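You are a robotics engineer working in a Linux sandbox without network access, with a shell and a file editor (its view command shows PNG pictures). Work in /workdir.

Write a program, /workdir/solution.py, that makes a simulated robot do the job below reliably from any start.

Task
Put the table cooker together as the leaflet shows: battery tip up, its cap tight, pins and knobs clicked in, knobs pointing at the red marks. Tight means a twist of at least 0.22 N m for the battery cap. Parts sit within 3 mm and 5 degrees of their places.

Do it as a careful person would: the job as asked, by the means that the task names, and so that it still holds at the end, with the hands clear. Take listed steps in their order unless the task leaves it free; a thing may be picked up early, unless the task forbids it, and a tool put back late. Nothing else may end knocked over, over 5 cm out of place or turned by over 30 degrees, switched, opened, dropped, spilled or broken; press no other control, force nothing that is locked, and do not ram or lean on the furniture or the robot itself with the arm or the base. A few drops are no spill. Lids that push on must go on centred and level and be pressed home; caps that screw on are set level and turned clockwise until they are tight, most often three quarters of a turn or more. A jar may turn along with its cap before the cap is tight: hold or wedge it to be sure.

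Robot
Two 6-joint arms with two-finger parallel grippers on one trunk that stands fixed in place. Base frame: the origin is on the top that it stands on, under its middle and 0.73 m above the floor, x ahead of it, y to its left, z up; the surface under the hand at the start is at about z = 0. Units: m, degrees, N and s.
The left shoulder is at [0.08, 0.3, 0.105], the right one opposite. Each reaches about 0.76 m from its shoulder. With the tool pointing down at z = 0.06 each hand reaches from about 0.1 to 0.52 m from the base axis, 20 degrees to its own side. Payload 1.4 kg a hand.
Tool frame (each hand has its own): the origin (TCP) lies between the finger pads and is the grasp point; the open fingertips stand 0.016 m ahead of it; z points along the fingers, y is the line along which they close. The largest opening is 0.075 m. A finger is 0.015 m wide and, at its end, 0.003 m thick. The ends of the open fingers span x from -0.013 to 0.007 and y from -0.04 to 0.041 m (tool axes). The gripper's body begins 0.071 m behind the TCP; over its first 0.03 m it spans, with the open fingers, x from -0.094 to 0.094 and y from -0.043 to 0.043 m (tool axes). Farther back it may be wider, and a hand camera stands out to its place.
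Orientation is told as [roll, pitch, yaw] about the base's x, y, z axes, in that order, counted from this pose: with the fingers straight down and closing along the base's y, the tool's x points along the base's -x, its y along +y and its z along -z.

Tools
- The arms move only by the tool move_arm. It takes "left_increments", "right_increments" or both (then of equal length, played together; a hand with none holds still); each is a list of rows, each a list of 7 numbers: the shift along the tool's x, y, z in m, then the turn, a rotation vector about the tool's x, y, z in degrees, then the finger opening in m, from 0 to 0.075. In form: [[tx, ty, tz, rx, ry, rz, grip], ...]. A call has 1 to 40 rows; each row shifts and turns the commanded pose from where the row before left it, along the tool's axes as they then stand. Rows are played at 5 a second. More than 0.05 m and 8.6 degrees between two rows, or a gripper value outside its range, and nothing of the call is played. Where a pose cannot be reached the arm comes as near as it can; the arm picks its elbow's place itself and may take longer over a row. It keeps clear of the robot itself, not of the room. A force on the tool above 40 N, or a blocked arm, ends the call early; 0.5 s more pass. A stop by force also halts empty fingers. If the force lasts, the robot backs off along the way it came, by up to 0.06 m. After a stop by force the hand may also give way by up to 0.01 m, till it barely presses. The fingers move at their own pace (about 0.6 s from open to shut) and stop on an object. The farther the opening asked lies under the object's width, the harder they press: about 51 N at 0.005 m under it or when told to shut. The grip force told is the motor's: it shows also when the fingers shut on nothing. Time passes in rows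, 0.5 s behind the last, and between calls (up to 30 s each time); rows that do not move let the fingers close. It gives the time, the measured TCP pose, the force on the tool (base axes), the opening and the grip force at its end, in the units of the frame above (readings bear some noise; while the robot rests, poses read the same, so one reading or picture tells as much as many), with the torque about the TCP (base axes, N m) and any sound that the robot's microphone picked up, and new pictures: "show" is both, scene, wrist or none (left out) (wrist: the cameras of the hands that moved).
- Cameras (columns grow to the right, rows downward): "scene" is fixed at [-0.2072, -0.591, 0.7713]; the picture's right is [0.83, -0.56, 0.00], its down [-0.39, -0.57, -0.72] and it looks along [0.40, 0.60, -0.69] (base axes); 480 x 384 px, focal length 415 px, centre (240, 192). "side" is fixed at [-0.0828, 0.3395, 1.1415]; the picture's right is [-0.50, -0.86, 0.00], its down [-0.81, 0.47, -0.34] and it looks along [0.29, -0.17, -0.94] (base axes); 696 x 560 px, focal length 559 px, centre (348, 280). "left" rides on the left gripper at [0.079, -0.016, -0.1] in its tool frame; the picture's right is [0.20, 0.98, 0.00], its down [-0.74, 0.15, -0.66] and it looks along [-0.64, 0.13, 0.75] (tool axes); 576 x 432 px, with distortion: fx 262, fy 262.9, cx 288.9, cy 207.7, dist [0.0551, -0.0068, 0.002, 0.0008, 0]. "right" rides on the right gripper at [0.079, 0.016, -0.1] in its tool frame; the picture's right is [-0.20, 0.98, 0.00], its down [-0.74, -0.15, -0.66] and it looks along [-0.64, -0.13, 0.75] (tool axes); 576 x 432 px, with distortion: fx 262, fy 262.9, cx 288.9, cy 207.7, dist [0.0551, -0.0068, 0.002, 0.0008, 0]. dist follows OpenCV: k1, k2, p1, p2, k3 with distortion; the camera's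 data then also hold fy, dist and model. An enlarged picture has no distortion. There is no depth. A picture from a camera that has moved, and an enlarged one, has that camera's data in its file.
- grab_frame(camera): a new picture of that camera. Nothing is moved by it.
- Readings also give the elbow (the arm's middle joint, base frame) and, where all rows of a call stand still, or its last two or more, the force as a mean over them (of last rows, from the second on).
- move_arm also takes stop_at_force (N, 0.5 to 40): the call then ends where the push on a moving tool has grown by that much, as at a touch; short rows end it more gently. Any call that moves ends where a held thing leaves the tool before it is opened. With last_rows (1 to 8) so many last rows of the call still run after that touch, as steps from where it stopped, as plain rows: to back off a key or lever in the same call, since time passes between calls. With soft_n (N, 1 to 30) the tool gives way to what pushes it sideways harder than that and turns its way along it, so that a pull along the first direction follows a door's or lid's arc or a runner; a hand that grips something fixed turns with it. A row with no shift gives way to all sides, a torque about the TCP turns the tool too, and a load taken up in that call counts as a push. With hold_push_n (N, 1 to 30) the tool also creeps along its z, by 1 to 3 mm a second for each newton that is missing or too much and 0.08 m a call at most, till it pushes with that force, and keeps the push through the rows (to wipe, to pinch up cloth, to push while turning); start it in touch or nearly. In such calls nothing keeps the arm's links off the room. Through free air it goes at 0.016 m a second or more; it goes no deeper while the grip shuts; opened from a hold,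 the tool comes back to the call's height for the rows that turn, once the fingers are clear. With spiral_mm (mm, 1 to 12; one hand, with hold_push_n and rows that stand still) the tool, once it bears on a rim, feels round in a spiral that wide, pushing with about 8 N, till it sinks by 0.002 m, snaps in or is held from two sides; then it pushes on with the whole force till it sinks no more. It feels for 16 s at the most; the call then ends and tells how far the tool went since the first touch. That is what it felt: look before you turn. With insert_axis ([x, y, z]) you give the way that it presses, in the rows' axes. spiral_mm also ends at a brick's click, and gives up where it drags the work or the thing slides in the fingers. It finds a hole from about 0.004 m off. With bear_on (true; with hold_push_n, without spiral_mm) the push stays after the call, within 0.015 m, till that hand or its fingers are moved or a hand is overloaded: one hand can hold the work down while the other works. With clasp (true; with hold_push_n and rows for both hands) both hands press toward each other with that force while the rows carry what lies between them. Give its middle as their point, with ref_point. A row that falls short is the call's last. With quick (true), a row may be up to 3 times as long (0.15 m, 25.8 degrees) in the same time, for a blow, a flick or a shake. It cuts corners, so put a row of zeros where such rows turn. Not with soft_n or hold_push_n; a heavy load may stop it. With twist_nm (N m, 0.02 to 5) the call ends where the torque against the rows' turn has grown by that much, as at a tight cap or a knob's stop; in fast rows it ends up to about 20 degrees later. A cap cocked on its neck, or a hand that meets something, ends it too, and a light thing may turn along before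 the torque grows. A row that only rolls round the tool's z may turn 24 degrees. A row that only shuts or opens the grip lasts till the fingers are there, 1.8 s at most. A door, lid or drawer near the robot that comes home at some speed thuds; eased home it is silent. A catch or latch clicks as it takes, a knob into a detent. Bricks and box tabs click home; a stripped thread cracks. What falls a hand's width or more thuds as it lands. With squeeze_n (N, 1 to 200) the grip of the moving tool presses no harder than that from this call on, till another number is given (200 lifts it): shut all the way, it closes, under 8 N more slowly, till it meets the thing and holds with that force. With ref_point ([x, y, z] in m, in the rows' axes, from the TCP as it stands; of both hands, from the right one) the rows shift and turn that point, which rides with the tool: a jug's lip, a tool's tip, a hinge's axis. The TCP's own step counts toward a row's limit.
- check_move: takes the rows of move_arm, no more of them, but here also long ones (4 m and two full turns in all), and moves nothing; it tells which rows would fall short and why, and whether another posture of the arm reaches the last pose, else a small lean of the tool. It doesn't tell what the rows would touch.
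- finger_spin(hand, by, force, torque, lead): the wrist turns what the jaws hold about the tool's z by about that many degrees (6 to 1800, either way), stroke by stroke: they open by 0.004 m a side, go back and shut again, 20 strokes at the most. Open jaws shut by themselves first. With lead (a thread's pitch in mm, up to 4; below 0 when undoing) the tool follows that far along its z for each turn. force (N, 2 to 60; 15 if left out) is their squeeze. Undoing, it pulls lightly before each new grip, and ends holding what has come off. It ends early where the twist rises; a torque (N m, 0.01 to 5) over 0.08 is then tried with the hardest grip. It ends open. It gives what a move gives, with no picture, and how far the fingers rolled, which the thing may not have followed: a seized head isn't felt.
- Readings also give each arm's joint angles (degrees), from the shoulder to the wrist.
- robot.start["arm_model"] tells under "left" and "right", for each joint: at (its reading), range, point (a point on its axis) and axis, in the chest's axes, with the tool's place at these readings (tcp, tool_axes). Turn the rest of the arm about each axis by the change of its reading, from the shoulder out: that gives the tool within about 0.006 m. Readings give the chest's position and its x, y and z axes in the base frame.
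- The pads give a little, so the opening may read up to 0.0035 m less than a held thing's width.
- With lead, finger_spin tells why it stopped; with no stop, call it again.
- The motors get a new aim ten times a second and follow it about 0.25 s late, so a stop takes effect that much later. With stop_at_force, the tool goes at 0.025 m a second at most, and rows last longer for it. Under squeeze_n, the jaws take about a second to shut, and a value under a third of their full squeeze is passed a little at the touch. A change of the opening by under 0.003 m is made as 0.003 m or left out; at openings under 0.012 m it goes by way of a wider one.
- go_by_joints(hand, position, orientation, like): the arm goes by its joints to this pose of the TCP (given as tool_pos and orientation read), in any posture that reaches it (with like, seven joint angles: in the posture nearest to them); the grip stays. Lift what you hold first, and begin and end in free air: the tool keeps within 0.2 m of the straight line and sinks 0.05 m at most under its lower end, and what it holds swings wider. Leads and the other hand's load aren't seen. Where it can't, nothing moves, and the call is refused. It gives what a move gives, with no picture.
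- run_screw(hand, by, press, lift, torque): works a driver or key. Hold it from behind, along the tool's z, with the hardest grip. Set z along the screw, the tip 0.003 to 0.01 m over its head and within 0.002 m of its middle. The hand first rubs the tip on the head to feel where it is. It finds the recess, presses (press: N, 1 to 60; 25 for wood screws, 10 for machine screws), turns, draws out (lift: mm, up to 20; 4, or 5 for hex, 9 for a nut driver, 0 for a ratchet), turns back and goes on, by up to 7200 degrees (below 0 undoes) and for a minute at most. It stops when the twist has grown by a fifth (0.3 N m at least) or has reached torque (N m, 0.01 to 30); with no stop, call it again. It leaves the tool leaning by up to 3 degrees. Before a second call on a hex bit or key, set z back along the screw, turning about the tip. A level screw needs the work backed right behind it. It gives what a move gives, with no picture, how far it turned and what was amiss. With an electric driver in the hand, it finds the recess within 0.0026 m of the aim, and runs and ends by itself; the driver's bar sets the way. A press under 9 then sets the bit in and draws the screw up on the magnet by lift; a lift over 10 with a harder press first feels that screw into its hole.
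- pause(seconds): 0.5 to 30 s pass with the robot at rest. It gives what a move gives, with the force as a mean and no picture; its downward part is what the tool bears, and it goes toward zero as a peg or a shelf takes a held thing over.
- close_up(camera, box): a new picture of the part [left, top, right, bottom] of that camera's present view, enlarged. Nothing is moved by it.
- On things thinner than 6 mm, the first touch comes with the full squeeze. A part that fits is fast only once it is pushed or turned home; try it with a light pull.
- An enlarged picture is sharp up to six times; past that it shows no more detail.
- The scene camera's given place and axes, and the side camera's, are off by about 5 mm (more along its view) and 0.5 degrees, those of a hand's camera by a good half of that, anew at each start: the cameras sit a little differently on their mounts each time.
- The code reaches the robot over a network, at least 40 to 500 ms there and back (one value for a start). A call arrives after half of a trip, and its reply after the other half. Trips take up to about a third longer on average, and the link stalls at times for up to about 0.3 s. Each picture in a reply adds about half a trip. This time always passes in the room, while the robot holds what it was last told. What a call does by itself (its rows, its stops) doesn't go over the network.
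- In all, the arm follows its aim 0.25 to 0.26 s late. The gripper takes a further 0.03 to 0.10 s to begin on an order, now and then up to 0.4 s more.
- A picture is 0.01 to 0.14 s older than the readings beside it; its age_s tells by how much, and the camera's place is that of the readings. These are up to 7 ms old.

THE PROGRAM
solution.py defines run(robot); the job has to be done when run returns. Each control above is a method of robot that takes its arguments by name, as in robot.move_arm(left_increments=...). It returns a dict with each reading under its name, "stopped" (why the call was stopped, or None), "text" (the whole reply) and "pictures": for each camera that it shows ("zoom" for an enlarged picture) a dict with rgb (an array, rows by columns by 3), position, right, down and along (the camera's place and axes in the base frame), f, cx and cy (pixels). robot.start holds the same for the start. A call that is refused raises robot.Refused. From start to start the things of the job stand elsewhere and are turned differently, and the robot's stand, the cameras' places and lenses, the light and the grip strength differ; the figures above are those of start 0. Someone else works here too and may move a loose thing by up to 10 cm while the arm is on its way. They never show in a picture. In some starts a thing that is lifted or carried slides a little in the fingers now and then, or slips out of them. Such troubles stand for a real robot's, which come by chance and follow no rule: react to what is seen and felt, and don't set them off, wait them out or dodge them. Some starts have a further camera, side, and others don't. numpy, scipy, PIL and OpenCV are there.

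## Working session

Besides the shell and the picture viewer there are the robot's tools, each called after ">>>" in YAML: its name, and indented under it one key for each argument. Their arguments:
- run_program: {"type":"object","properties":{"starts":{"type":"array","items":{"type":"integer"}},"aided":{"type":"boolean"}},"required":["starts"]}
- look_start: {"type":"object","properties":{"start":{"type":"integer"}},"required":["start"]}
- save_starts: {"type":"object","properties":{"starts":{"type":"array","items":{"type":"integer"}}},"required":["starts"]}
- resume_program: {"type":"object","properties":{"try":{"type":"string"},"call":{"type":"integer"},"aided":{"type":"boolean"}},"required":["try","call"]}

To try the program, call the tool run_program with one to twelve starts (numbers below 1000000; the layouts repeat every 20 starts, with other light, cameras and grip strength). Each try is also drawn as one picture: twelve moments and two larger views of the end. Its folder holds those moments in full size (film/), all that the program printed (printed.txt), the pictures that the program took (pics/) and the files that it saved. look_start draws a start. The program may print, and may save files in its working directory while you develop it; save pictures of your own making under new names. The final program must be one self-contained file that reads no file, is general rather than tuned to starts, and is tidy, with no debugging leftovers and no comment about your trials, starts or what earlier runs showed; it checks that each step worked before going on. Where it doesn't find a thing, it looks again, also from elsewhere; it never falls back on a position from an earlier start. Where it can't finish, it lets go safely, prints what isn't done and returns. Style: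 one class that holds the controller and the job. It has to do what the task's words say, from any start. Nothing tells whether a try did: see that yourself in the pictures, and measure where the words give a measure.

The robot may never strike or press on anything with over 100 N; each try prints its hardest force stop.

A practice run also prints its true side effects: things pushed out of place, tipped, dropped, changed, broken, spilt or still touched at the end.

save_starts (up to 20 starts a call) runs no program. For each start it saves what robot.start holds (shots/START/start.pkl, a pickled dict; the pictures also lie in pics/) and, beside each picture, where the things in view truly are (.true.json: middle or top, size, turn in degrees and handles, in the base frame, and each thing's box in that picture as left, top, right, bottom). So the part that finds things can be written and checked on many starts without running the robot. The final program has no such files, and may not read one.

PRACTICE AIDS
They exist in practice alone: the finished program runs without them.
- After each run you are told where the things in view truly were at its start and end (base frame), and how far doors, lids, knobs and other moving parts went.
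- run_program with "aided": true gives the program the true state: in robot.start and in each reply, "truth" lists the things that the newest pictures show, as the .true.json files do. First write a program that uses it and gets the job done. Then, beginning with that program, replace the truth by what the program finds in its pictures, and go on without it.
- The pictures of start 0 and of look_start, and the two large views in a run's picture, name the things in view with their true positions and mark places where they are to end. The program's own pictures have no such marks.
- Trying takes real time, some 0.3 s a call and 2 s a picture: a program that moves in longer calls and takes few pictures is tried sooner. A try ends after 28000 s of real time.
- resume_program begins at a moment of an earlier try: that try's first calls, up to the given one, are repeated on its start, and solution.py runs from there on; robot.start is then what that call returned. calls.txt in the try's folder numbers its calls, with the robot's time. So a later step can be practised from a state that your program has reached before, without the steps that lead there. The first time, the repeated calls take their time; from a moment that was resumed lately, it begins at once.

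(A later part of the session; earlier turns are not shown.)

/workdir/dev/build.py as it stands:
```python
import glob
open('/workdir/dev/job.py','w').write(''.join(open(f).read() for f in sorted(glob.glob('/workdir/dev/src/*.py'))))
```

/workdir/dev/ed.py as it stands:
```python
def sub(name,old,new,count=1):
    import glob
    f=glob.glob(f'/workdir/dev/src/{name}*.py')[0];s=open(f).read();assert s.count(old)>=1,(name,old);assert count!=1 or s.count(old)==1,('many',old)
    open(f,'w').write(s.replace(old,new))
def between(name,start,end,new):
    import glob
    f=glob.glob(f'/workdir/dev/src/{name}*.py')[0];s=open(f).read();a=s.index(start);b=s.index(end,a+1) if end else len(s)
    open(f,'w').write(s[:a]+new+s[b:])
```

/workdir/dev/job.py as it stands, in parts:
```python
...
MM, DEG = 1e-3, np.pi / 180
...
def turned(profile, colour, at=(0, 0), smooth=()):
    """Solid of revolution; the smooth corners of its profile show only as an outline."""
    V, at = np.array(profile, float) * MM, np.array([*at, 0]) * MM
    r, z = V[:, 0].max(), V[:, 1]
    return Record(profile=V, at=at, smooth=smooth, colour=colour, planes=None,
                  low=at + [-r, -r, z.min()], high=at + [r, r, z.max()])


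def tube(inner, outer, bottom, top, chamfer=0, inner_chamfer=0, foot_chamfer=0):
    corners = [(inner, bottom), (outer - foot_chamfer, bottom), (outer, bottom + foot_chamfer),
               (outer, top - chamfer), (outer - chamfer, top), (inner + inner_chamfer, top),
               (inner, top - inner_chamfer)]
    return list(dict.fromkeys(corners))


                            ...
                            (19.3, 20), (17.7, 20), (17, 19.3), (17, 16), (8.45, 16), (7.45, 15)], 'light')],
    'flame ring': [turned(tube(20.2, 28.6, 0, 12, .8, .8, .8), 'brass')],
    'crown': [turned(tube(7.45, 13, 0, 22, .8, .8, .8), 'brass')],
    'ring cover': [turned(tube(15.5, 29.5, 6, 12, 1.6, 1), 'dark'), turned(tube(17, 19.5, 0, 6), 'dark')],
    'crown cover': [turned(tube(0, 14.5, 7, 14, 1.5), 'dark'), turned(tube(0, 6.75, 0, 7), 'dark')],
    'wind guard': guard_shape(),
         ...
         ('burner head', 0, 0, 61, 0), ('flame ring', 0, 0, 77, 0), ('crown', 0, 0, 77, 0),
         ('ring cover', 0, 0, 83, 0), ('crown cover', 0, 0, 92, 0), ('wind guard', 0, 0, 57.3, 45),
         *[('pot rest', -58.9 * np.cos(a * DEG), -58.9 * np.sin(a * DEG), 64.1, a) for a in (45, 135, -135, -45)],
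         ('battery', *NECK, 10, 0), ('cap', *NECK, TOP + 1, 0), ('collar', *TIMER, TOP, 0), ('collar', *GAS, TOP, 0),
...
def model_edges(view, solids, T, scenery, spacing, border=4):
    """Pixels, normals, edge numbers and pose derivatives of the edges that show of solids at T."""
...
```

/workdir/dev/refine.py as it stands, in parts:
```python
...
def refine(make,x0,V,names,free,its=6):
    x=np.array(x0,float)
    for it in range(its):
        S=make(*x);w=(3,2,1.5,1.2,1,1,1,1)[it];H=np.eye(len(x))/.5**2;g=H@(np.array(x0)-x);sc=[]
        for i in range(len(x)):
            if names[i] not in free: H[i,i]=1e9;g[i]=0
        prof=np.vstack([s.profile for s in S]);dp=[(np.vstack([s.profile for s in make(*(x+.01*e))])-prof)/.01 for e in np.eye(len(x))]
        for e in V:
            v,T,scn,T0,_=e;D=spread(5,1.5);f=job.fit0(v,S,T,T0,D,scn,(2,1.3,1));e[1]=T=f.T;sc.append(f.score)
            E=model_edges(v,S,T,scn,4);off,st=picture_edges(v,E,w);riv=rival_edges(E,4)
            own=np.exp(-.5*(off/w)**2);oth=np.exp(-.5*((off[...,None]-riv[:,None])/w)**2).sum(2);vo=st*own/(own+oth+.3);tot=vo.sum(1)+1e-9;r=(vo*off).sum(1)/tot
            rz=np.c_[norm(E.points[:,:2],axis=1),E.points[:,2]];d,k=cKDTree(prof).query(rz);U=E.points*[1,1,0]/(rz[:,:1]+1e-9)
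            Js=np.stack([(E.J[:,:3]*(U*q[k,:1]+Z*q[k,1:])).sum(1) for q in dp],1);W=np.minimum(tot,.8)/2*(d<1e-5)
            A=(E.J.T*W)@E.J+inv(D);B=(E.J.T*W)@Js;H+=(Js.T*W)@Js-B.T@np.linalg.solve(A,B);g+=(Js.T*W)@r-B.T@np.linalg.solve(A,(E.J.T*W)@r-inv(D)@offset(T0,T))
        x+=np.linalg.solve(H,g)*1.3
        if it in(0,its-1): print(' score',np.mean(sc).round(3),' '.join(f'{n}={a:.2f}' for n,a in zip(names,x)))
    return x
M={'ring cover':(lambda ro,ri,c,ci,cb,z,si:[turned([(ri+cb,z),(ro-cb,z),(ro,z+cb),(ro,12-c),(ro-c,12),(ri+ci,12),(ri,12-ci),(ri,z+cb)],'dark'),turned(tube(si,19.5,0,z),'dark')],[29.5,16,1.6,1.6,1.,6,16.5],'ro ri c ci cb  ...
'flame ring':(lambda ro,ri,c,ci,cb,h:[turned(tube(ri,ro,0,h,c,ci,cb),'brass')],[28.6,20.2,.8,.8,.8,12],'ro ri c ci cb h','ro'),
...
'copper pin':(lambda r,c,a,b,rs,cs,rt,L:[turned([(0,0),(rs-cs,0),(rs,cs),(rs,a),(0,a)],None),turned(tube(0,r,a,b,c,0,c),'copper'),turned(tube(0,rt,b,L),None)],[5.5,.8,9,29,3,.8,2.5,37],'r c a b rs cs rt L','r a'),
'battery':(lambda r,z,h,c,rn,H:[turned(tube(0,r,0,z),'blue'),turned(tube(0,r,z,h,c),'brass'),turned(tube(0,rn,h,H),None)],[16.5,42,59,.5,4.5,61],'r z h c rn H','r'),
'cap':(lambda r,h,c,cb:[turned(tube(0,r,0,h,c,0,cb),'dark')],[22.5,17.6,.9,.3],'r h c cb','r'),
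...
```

```bash
cd /workdir/dev; python - <<'EOF'
from ed import *
sub('3',"""[turned(tube(15.5, 29.5, 6, 12, 1.6, 1), 'dark'), turned(tube(17, 19.5, 0, 6), 'dark')]""",
"""[turned([(18.5, 5), (28, 5), (29.5, 6.5), (29.5, 10.5), (28, 12), (18.5, 12), (17, 10.5), (17, 6.5)], 'dark'),
                   turned(tube(17, 19.5, 0, 5), 'dark')]""")
sub('3',"[turned(tube(0, 14.5, 7, 14, 1.5), 'dark'), turned(tube(0, 6.75, 0, 7), 'dark')]","[turned(tube(0, 14.5, 6, 14, 1.5, 0, 1.5), 'dark'), turned(tube(0, 6.75, 0, 6), 'dark')]")
sub('3',"tube(20.2, 28.6, 0, 12, .8, .8, .8)","tube(20.3, 28.8, 0, 12, .85, .85, .9)")
sub('3',"('ring cover', 0, 0, 83, 0), ('crown cover', 0, 0, 92, 0)","('ring cover', 0, 0, 84, 0), ('crown cover', 0, 0, 93, 0)")
sub('3',"-58.9 * np.cos(a * DEG), -58.9 * np.sin(a * DEG), 64.1","-61.2 * np.cos(a * DEG), -61.2 * np.sin(a * DEG), 64")
s=open('refine.py').read()
s=s.replace("E=model_edges(v,S,T,scn,4);off","E=model_edges(v,S,T,scn,4)\n            if len(E.pixels)<20: continue\n            off").replace("[29.5,16,1.6,1.6,1.,6,16.5]","[29.5,17,1.5,1.5,1.5,5,17]")
s=s.replace("'battery':(","'white pin':(lambda r,c,a,b,rs,cs,rt,L:[turned([(0,0),(rs-cs,0),(rs,cs),(rs,a),(0,a)],None),turned(tube(0,r,a,b,c,0,c),'light'),turned(tube(0,rt,b,L),None)],[5.5,.8,9,29,3,.8,.9,35],'r c a b rs cs rt L','r a'),\n'battery':(")
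open('refine.py','w').write(s)
EOF
python build.py; (python refine.py 016 'ring cover' 'white pin' > /tmp/o1 2>&1 &  python refine.py 016 'copper pin' > /tmp/o2 2>&1; wait); cat /tmp/o1 /tmp/o2; python lg.py 016_start41 305 328 -v | cut -c1-150 | grep -v match; python lg.py 016_start50 308 313 -v | cut -c1-150
```

```text
ring cover 15
 score 0.756 ro=29.50 ri=16.87 c=1.53 ci=1.54 cb=1.58 z=4.85 si=17.02
 score 0.778 ro=29.50 ri=16.95 c=1.51 ci=1.52 cb=1.70 z=4.79 si=17.29
white pin 19
 score 0.763 r=5.50 c=0.82 a=9.00 b=29.18 rs=2.78 cs=0.66 rt=0.89 L=34.93
 score 0.812 r=5.50 c=0.82 a=9.00 b=29.10 rs=2.96 cs=0.80 rt=1.02 L=34.61
copper pin 24
 score 0.742 r=5.50 c=0.82 a=9.00 b=29.00 rs=2.93 cs=0.78 rt=2.37 L=36.64
 score 0.838 r=5.50 c=0.81 a=9.00 b=28.98 rs=2.99 cs=0.80 rt=2.38 L=36.48
305 lower 21.0 -> 21.6 [-2.35 0.92 21.57 -0.17 0.61 0.06] F [-0.3, -1.3, -1.0]
305 ! insert: RuntimeError('the copper pin does not go in')
305 ! put: RuntimeError('the copper pin does not go in')
305 ! advance: RuntimeError('the copper pin does not go in')
305 > recover 
309 load change [0.35 -0.13 0.18 -0.22 -0.66 0.13] vs plan (tool) [-1.26 0.02 -4.11] opening 9.5
310 EXTRA {'left OOR': "row 4 (row 4: the arm would meet the robot's body; short by 0.003 m and 1.0 degrees)"}
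311 settle x2 [1.37 -0.09 0.52 -0.33 0.14 0.26]
312 EXTRA {'left OOR': "row 2 (row 2: the arm would meet the robot's body; short by 0.004 m and 1.0 degrees)"}
312 lower 6.0 -> 6.7 [6.68 0.49 -0.02 0.41 -0.02 -0.5 ] F [-2.4, 3.1, 1.7]
313 EXTRA {'left OOR': "row 2 (row 2: the arm would meet the robot's body; short by 0.01 m and 2.0 degrees)"}
313 lower 2.0 -> 5.0 [5. 1.64 -0.04 0.75 0.01 -0.82] F [-1.4, 2.8, 2.1]
315 grip 21.0 20.4 0.1
316 PLAN copper pin left final=True c4.3 t-45 [177.4 506.3 5.5 yaw -43.4 tilt 90.0] -> [234.6 278.9 62.0 yaw 128.2 tilt 0.0]
318 < sight_part [176.6 509.5 7.2 yaw -159.2 tilt 90.7]
319 EXTRA {'left OOR': "row 2 (row 2: the arm would meet the robot's body; short by 0.005 m and 1.0 degrees)"}
320 EXTRA {'left OOR': "row 2 (row 2: the arm would meet the robot's body; short by 0.015 m and 2.0 degrees)"}
321 EXTRA {'left OOR': "row 2 (row 2: the arm would meet the robot's body; short by 0.018 m and 3.0 degrees)"}
321 settle x2 [9.78 -1.28 13.19 1.43 -0.59 -0.08]
322 < sight_part [174.7 509.0 8.0 yaw -159.3 tilt 90.4]
323 EXTRA {'left OOR': "row 2 (row 2: the arm would meet the robot's body; short by 0.009 m and 2.0 degrees)"}
323 < pick False
323 PLAN copper pin left final=True c4.3 t-45 [177.4 506.3 5.5 yaw -43.4 tilt 90.0] -> [234.6 278.9 62.0 yaw 128.2 tilt 0.0]
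325 < sight_part [175.6 508.9 7.6 yaw -159.2 tilt 90.5]
327 STOPPED  51 N 
327 ! pick: RuntimeError('the left arm was stopped:  51 N 
327 ! advance: RuntimeError('the left arm was stopped:  51 N 
327 > recover 

308 match flame ring v308 merit 0.81 score 0.86
308 < check_seat rec(error=[-0.48 -0.9 0.89 0.03 -0.08 -0. ],merit=0.8089)
308 > fit_part crown[644.4 -193.0 0.0 yaw 0.0 tilt 0.0] 
308 PLAN crown right final=True c7.6 t40 [644.4 -193.0 0.0 yaw 20.0 tilt 0.0] -> [335.2 170.7 77.0 yaw 45.7 tilt 0.0]
311 match crown v311 merit 0.82 score 0.86
311 < sight_part [645.7 -187.4 1.8 yaw 0.0 tilt 0.4]
312 ! pick: Refused('row 3 steps farther than a row can; nothing moved')
312 ! advance: Refused('row 3 steps farther than a row can; nothing moved')
312 ! fit_part: Refused('row 3 steps farther than a row can; nothing moved')
312 Traceback (most recent call last):
```

```bash
cd /workdir; wc -l dev/src/*.py
```

```text
  159 dev/src/1_base.py
  208 dev/src/2_solids.py
  237 dev/src/3_shapes.py
  144 dev/src/4_vision.py
  129 dev/src/5_colour.py
  319 dev/src/6_class.py
  163 dev/src/7_survey.py
  171 dev/src/8_search.py
  108 dev/src/9a_plan.py
  248 dev/src/9b_handle.py
 1886 total
```

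```bash
cd /workdir/dev; cat src/1_base.py src/2_solids.py
```

```text
"""Put the table cooker together as its leaflet shows.

The hand cameras find the things by colour and measure them by fitting their
edges. Views of the cooker calibrate both arms. Each part is then fetched with
a planned grasp, lined up over its seat, eased in and checked in a picture.
Lengths are in metres and angles in radians; shapes are drawn in millimetres.
"""
from contextlib import suppress
from itertools import product
from types import SimpleNamespace as Record

import cv2
import numpy as np
from scipy.optimize import least_squares
from scipy.sparse.csgraph import dijkstra
from scipy.spatial import ConvexHull, cKDTree
from scipy.spatial.transform import Rotation

MM, DEG = 1e-3, np.pi / 180
X, Y, Z = np.eye(3)
norm, inv = np.linalg.norm, np.linalg.inv


# ---------------------------------------------------------------- poses

def pose(R=np.eye(3), p=(0, 0, 0)):
    p = np.asarray(p, float)
    T = np.zeros(np.broadcast_shapes(R.shape[:-2], p.shape[:-1]) + (4, 4))
    T[..., :3, :3], T[..., :3, 3], T[..., 3, 3] = R, p, 1
    return T


def shift(x=0, y=0, z=0):
    return pose(p=np.stack(np.broadcast_arrays(x, y, z), -1))


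def turn(axis, angle):
    """Rotation about the x, y or z axis (0, 1, 2), as a pose."""
    T = pose(p=np.zeros(np.shape(angle) + (3,)))
    i, j = (axis + 1) % 3, (axis + 2) % 3
    T[..., i, i] = T[..., j, j] = np.cos(angle)
    T[..., j, i], T[..., i, j] = np.sin(angle), -np.sin(angle)
    return T


def apply(T, points):
    return np.asarray(points) @ np.swapaxes(T[..., :3, :3], -1, -2) + (
        T[:3, 3] if T.ndim == 2 else T[..., None, :3, 3])


def nudge(T, step):
    """T moved by a shift and a rotation vector in its own axes."""
    return T @ pose(Rotation.from_rotvec(step[..., 3:]).as_matrix(), step[..., :3])


def offset(A, B):
    """The nudge that takes A to B."""
    D = inv(A) @ B
    return np.concatenate([D[..., :3, 3], Rotation.from_matrix(D[..., :3, :3]).as_rotvec()], -1)


def swing(a, b):
    """The shortest rotation that takes direction a to direction b."""
    axis = np.cross(a, b)
    angle = np.arctan2(norm(axis), a @ b)
    return pose(Rotation.from_rotvec(axis / (norm(axis) + 1e-12) * angle).as_matrix())


def yaw_of(T):
    return np.arctan2(T[1, 0], T[0, 0])


def upright(T, z=0):
    return shift(T[0, 3], T[1, 3], z) @ turn(2, yaw_of(T))


def raised(tools, height):
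    """Tool poses drawn back by a height, as nearly upward as the plane of the fingers allows."""
    up = Z - tools[..., 2:3, 1] * tools[..., :3, 1]
    return pose(p=up * np.asarray(height)[..., None] / norm(up, axis=-1, keepdims=True)) @ tools


def carry_over(T):
    """Matrix that expresses a small nudge of a frame in the frame T inside it."""
    R, p = T[:3, :3], T[:3, 3]
    return np.block([[R.T, R.T @ np.cross(np.eye(3), p).T], [np.zeros((3, 3)), R.T]])


def spread(shifts, turns, frame=np.eye(4)):
    """Covariance of a pose that is uncertain by so many mm and degrees in the given frame."""
    sigma = np.r_[np.ones(3) * shifts * MM, np.ones(3) * turns * DEG]
    A = carry_over(inv(frame)) * sigma
    return A @ A.T


# ---------------------------------------------------------------- the arms

SHOULDER = {'left': shift(.06, .3, .105), 'right': shift(.06, -.3, .105)}
UPPER_ARM, FOREARM, WRIST_LINK, ELBOW_BEND = .264, .2522, .074, 13.76 * DEG
WRIST_IN_TOOL = np.array([-.044, 0, -.1663])
DOWN = turn(1, np.pi)
JOINT_MIN = np.radians([-148, -88, 2, -88, -88, -118])
JOINT_MAX = np.radians([148, 118, 175, 88, 88, 118])
STIFFNESS = np.array([80, 80, 80, 10, 10, 10.])
OPEN = .075


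def links(root, q):
    """Frames of the turret, upper arm, forearm, wrist and tool."""
    q0, q1, q2, q3, q4, q5 = np.moveaxis(q, -1, 0)
    turret = root @ turn(2, q0)
    upper = turret @ shift(.02) @ turn(1, q1 - np.pi / 2)
    fore = upper @ shift(UPPER_ARM) @ turn(1, q2 - ELBOW_BEND)
    wrist = fore @ shift(FOREARM) @ turn(1, q3 + ELBOW_BEND - np.pi / 2) @ shift(z=-WRIST_LINK)
    tool = wrist @ turn(0, -q4) @ turn(2, -q5) @ DOWN @ pose(p=-WRIST_IN_TOOL)
    return turret, upper, fore, wrist, tool


def forward(root, q):
    return links(root, q)[-1]


def inverse(root, T):
    """Joint angles for tool poses, and how far they stay inside their limits."""
    T = inv(root) @ T
    wrist = T[..., :3, 3] + T[..., :3, :3] @ WRIST_IN_TOOL
    q0 = np.arctan2(wrist[..., 1], wrist[..., 0])
    M = turn(2, -q0) @ T @ DOWN
    pitch = np.arctan2(M[..., 0, 2], M[..., 2, 2])
    q4 = np.arcsin(np.clip(M[..., 1, 2], -1, 1))
    q5 = -np.arctan2(M[..., 1, 0], M[..., 1, 1])
    radius = norm(wrist[..., :2], axis=-1)
    r, z = radius - .02 + WRIST_LINK * np.sin(pitch), wrist[..., 2] + WRIST_LINK * np.cos(pitch)
    cosine = (r * r + z * z - UPPER_ARM ** 2 - FOREARM ** 2) / (2 * UPPER_ARM * FOREARM)
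    bend = np.arccos(np.clip(cosine, -1, 1))
    q1 = np.pi / 2 - np.arctan2(z, r) - np.arctan2(FOREARM * np.sin(bend),
                                                   UPPER_ARM + FOREARM * np.cos(bend))
    q2 = bend + ELBOW_BEND
    q = np.stack([q0, q1, q2, pitch + np.pi - q1 - q2, q4, q5], -1)
    room = np.minimum(q - JOINT_MIN, JOINT_MAX - q).min(-1)
    return q, np.minimum.reduce([room, bend - .3, 10 * (radius - .06)])


def jacobian(root, q):
    """Shift and turn of the TCP in base axes for each joint's motion."""
    T = forward(root, q)
    J = offset(T, forward(root, q + 1e-6 * np.eye(6))).T / 1e-6
    return np.kron(np.eye(2), T[:3, :3]) @ J


def dead_band(q):
    """How far friction lets each joint trail its command; it grows with the load."""
    turret, upper, fore, wrist, _ = links(np.eye(4), q)
    shoulder, elbow, hand = [(link - turret)[:3, 3] @ turret[:3, 0] for link in (upper, fore, wrist)]
    at_elbow = 21 * (hand - elbow)
    at_shoulder = at_elbow + 31 * (elbow - shoulder)
    return np.radians([.3, .17 + .13 * abs(at_shoulder), .17 + .13 * abs(at_elbow), .75, .8, .7])


# ---------------------------------------------------------------- solids

def turned(profile, colour, at=(0, 0), smooth=()):
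    """Solid of revolution; the smooth corners of its profile show only as an outline."""
    V, at = np.array(profile, float) * MM, np.array([*at, 0]) * MM
    r, z = V[:, 0].max(), V[:, 1]
    return Record(profile=V, at=at, smooth=smooth, colour=colour, planes=None,
                  low=at + [-r, -r, z.min()], high=at + [r, r, z.max()])


def tube(inner, outer, bottom, top, chamfer=0, inner_chamfer=0, foot_chamfer=0):
    corners = [(inner, bottom), (outer - foot_chamfer, bottom), (outer, bottom + foot_chamfer),
               (outer, top - chamfer), (outer - chamfer, top), (inner + inner_chamfer, top),
               (inner, top - inner_chamfer)]
    return list(dict.fromkeys(corners))


def block(points, colour=None, creases=True):
    """Convex solid; each edge is held as its two ends and the normals of its two faces."""
    P = np.array(points, float) * MM
    hull = ConvexHull(P)
    normals = hull.equations[:, :3]
    edges = [[P[face[k - 1]], P[face[k - 2]], normals[i], normals[j]]
             for i, face in enumerate(hull.simplices) for k, j in enumerate(hull.neighbors[i])
             if j > i and normals[i] @ normals[j] < .9999]
    edges = np.array(edges)
    return Record(profile=None, planes=np.unique(hull.equations.round(7), axis=0), edges=edges,
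                  sharp=creases & ((edges[:, 2] * edges[:, 3]).sum(1) < .9), colour=colour,
                  low=P.min(0), high=P.max(0))


def keep_edges(solid, which):
    solid.edges, solid.sharp = solid.edges[which], solid.sharp[which]


def joined(first, second):
    """Two blocks that share a face, without the seam between them."""
    ends = [cKDTree(s.edges[:, :2].reshape(-1, 3)) for s in (second, first)]
    for s, other in zip((first, second), ends):
        keep_edges(s, other.query(s.edges[:, :2])[0].max(1) > 1e-6)
    return [first, second]


def patch(corners, z, colour=None):
    """A flat mark on a level face."""
    s = block([(x, y, z + d) for x, y in corners for d in (-.02, .02)], colour)
    keep_edges(s, s.edges[:, :2, 2].min(1) > z * MM)
    return s


def box(xs, ys, zs, chamfer=0):
    sides = np.array([xs, ys, zs], float)
    inset = sides + [chamfer, -chamfer]
    return [p for k in range(3) for p in product(*np.where(np.arange(3)[:, None] == k, sides, inset))]


def slab(xs, ys, zs, radius, bevel):
    """Corners of a box with rounded upright edges and a bevelled top."""
    centres = [(xs[1] - radius, ys[1] - radius), (xs[0] + radius, ys[1] - radius),
               (xs[0] + radius, ys[0] + radius), (xs[1] - radius, ys[0] + radius)]
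    levels = [(radius, zs[0]), (radius, zs[1] - bevel), (radius - bevel, zs[1])]
    return [(x + r * np.cos(a), y + r * np.sin(a), z) for k, (x, y) in enumerate(centres)
            for a in np.linspace(k, k + 1, 5) * np.pi / 2 for r, z in levels]


def plate(polygon, half_thickness, chamfer):
    """For each corner of a polygon in x and z, the four corners of a chamfered plate."""
    P = np.array(polygon, float)
    D = np.roll(P, -1, 0) - P
    N = D[:, ::-1] * [-1, 1] / norm(D, axis=1)[:, None]
    M = np.roll(N, 1, 0)
    inset = P + chamfer * (N + M) / (1 + (N * M).sum(1))[:, None]
    return np.array([[(x, s * y, z) for (x, z), y in ((p, half_thickness - chamfer), (q, half_thickness))
                      for s in (1, -1)] for p, q in zip(P, inset)])


def moved(solids, T):
    """Copies of solids at an upright pose."""
    copies = [Record(**vars(s)) for s in solids]
    for s in copies:
        if s.profile is None:
            s.planes = s.planes @ inv(T)
            s.edges = np.concatenate([apply(T, s.edges[:, :2]), s.edges[:, 2:] @ T[:3, :3].T], 1)
            ends = apply(T, list(product(*zip(s.low, s.high))))
            s.low, s.high = ends.min(0), ends.max(0)
        else:
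            step = apply(T, s.at) - s.at
            s.at, s.low, s.high = s.at + step, s.low + step, s.high + step
    return copies


def bounds(solids):
    return np.min([s.low for s in solids], 0), np.max([s.high for s in solids], 0)


def box_distance(low, high, points):
    return norm(np.maximum(np.maximum(low - points, points - high), 0), axis=-1)


def distance(solids, points):
    """Signed distance of points from the solids; a lower bound where they are far off."""
    best = np.full(len(points), np.inf)
    for s in solids:
        d = box_distance(s.low, s.high, points)
        near = d < .07
        if s.profile is None:
            outside = (points[near] @ s.planes[:, :3].T + s.planes[:, 3]).max(1)
            d[near] = np.where(outside > 0, np.maximum(outside, d[near]), outside)
        else:
            local = points[near] - s.at
            P = np.c_[norm(local[:, :2], axis=1), local[:, 2]][:, None] - s.profile
            D = np.roll(s.profile, -1, 0) - s.profile
            t = np.clip((P * D).sum(2) / (D * D).sum(1), 0, 1)
            crossed = ((P[..., 1] >= 0) != (P[..., 1] >= D[:, 1])) & (
                (P[..., 0] * D[:, 1] - P[..., 1] * D[:, 0]) * D[:, 1] < 0)
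            d[near] = norm(P - t[..., None] * D, axis=2).min(1) * (1 - 2 * (crossed.sum(1) % 2))
        best = np.minimum(best, d)
    return best


@np.errstate(all='ignore')
def cast(solids, origins, rays, near=0.):
    """Where in (near, 1) the rays origin + t * ray first hit, and which solid (-1: none)."""
    origins, near = np.broadcast_to(origins, rays.shape), np.broadcast_to(near, len(rays))
    best, which = np.ones(len(rays)), np.full(len(rays), -1)
    for k, s in enumerate(solids):
        a, b = (s.low - 1e-6 - origins) / rays, (s.high + 1e-6 - origins) / rays
        i = np.flatnonzero(np.maximum(np.minimum(a, b).max(1), near)
                           < np.minimum(np.maximum(a, b).min(1), best))
        if not len(i):
            continue
        if s.profile is None:
            slope = rays[i] @ s.planes[:, :3].T
            t = -(origins[i] @ s.planes[:, :3].T + s.planes[:, 3]) / slope
            enter = np.maximum(np.where(slope < 0, t, -np.inf).max(1), near[i])
            t = np.where(enter < np.where(slope >= 0, t, np.inf).min(1) - 1e-5, enter, np.inf)
        else:
            t = profile_hits(s.profile, origins[i] - s.at, rays[i])
            t = np.where(t > near[i, None], t, np.inf).min(1)
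        i, t = i[t < best[i]], t[t < best[i]]
        best[i], which[i] = t, k
    return best, which


def profile_hits(V, origins, rays):
    """Where rays meet each flat or conical face of a turned solid (inf: nowhere)."""
    D = np.roll(V, -1, 0) - V
    flat = abs(D[:, 1]) < 1e-7
    A, B, C = [(u[:, :2] * v[:, :2]).sum(1)[:, None]
               for u, v in ((rays, rays), (origins, rays), (origins, origins))]
    z, dz = origins[:, 2:], rays[:, 2:]
    t = (V[flat, 1] - z) / dz
    along = (np.sqrt(A * t * t + 2 * B * t + C) - V[flat, 0]) / D[flat, 0]
    hits = [np.where((along >= 0) & (along <= 1), t, np.inf)]
    V, D = V[~flat], D[~flat]
    r, dr = V[:, 0] + D[:, 0] / D[:, 1] * (z - V[:, 1]), D[:, 0] / D[:, 1] * dz
    a, b, c = A - dr * dr, B - r * dr, C - r * r
    root = np.sqrt(b * b - a * c)
    for t in ((-b - root) / a, (-b + root) / a):
        along = (z + t * dz - V[:, 1]) / D[:, 1]
        hits.append(np.where((along >= 0) & (along <= 1) & (root > 1e-7), t, np.inf))
    return np.hstack(hits)


def in_sight(scenery, points, eye):
    """Which points no (solids, pose) of the scenery hides from the eye."""
    free = np.ones(len(points), bool)
    for solids, T in scenery:
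        P = apply(inv(T), points[free])
        rays = apply(inv(T), eye) - P
        free[free] = cast(solids, P, rays, .25 * MM / norm(rays, axis=1))[1] < 0
    return free


def outline(solids, eye, step):
    """Points, tangents and edge numbers along the edges that face the eye."""
    pieces = []

    def add_line(a, b):
        count = int(norm(b - a) / step + .5)
        t = (np.arange(count)[:, None] + .5) / max(count, 1)
        pieces.append((a + t * (b - a), np.tile((b - a) / norm(b - a), (count, 1))))

    for s in solids:
        if s.profile is None:
            front, back = [((eye - s.edges[:, 0]) * s.edges[:, j]).sum(1) > 0 for j in (2, 3)]
            for a, b, _, _ in s.edges[(front ^ back) | (front & s.sharp)]:
                add_line(a, b)
            continue
        c, D = eye - s.at, np.roll(s.profile, -1, 0) - s.profile
        N = D[:, ::-1] * [1, -1]
        for i, (r, z) in enumerate(s.profile):
            if r > 0:
                angles = np.linspace(0, 2 * np.pi, max(int(2 * np.pi * r / step), 12), endpoint=False)
                U = np.c_[np.cos(angles), np.sin(angles), 0 * angles]
                front, back = [n[0] * (U @ c - r) + n[1] * (c[2] - z) > 0 for n in (N[i - 1], N[i])]
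                U = U[front ^ back if i in s.smooth else front | back]
                pieces.append((s.at + U * r + z * Z, np.cross(Z, U)))
            if abs(D[i, 1]) > 1.2 * MM and 2 * r + D[i, 0] > 0:
                grazing = (r - N[i, 1] * (c[2] - z) / N[i, 0]) / (norm(c[:2]) + 1e-9)
                for sign in (1, -1) if abs(grazing) < 1 else ():
                    a = np.arctan2(c[1], c[0]) + sign * np.arccos(grazing)
                    B = np.array([[np.cos(a), np.sin(a), 0], Z])
                    add_line(s.at + s.profile[i] @ B, s.at + (s.profile[i] + D[i]) @ B)
    points, tangents = map(np.vstack, zip(*pieces))
    return points, tangents, np.repeat(np.arange(len(pieces)), [len(p) for p, _ in pieces])
```

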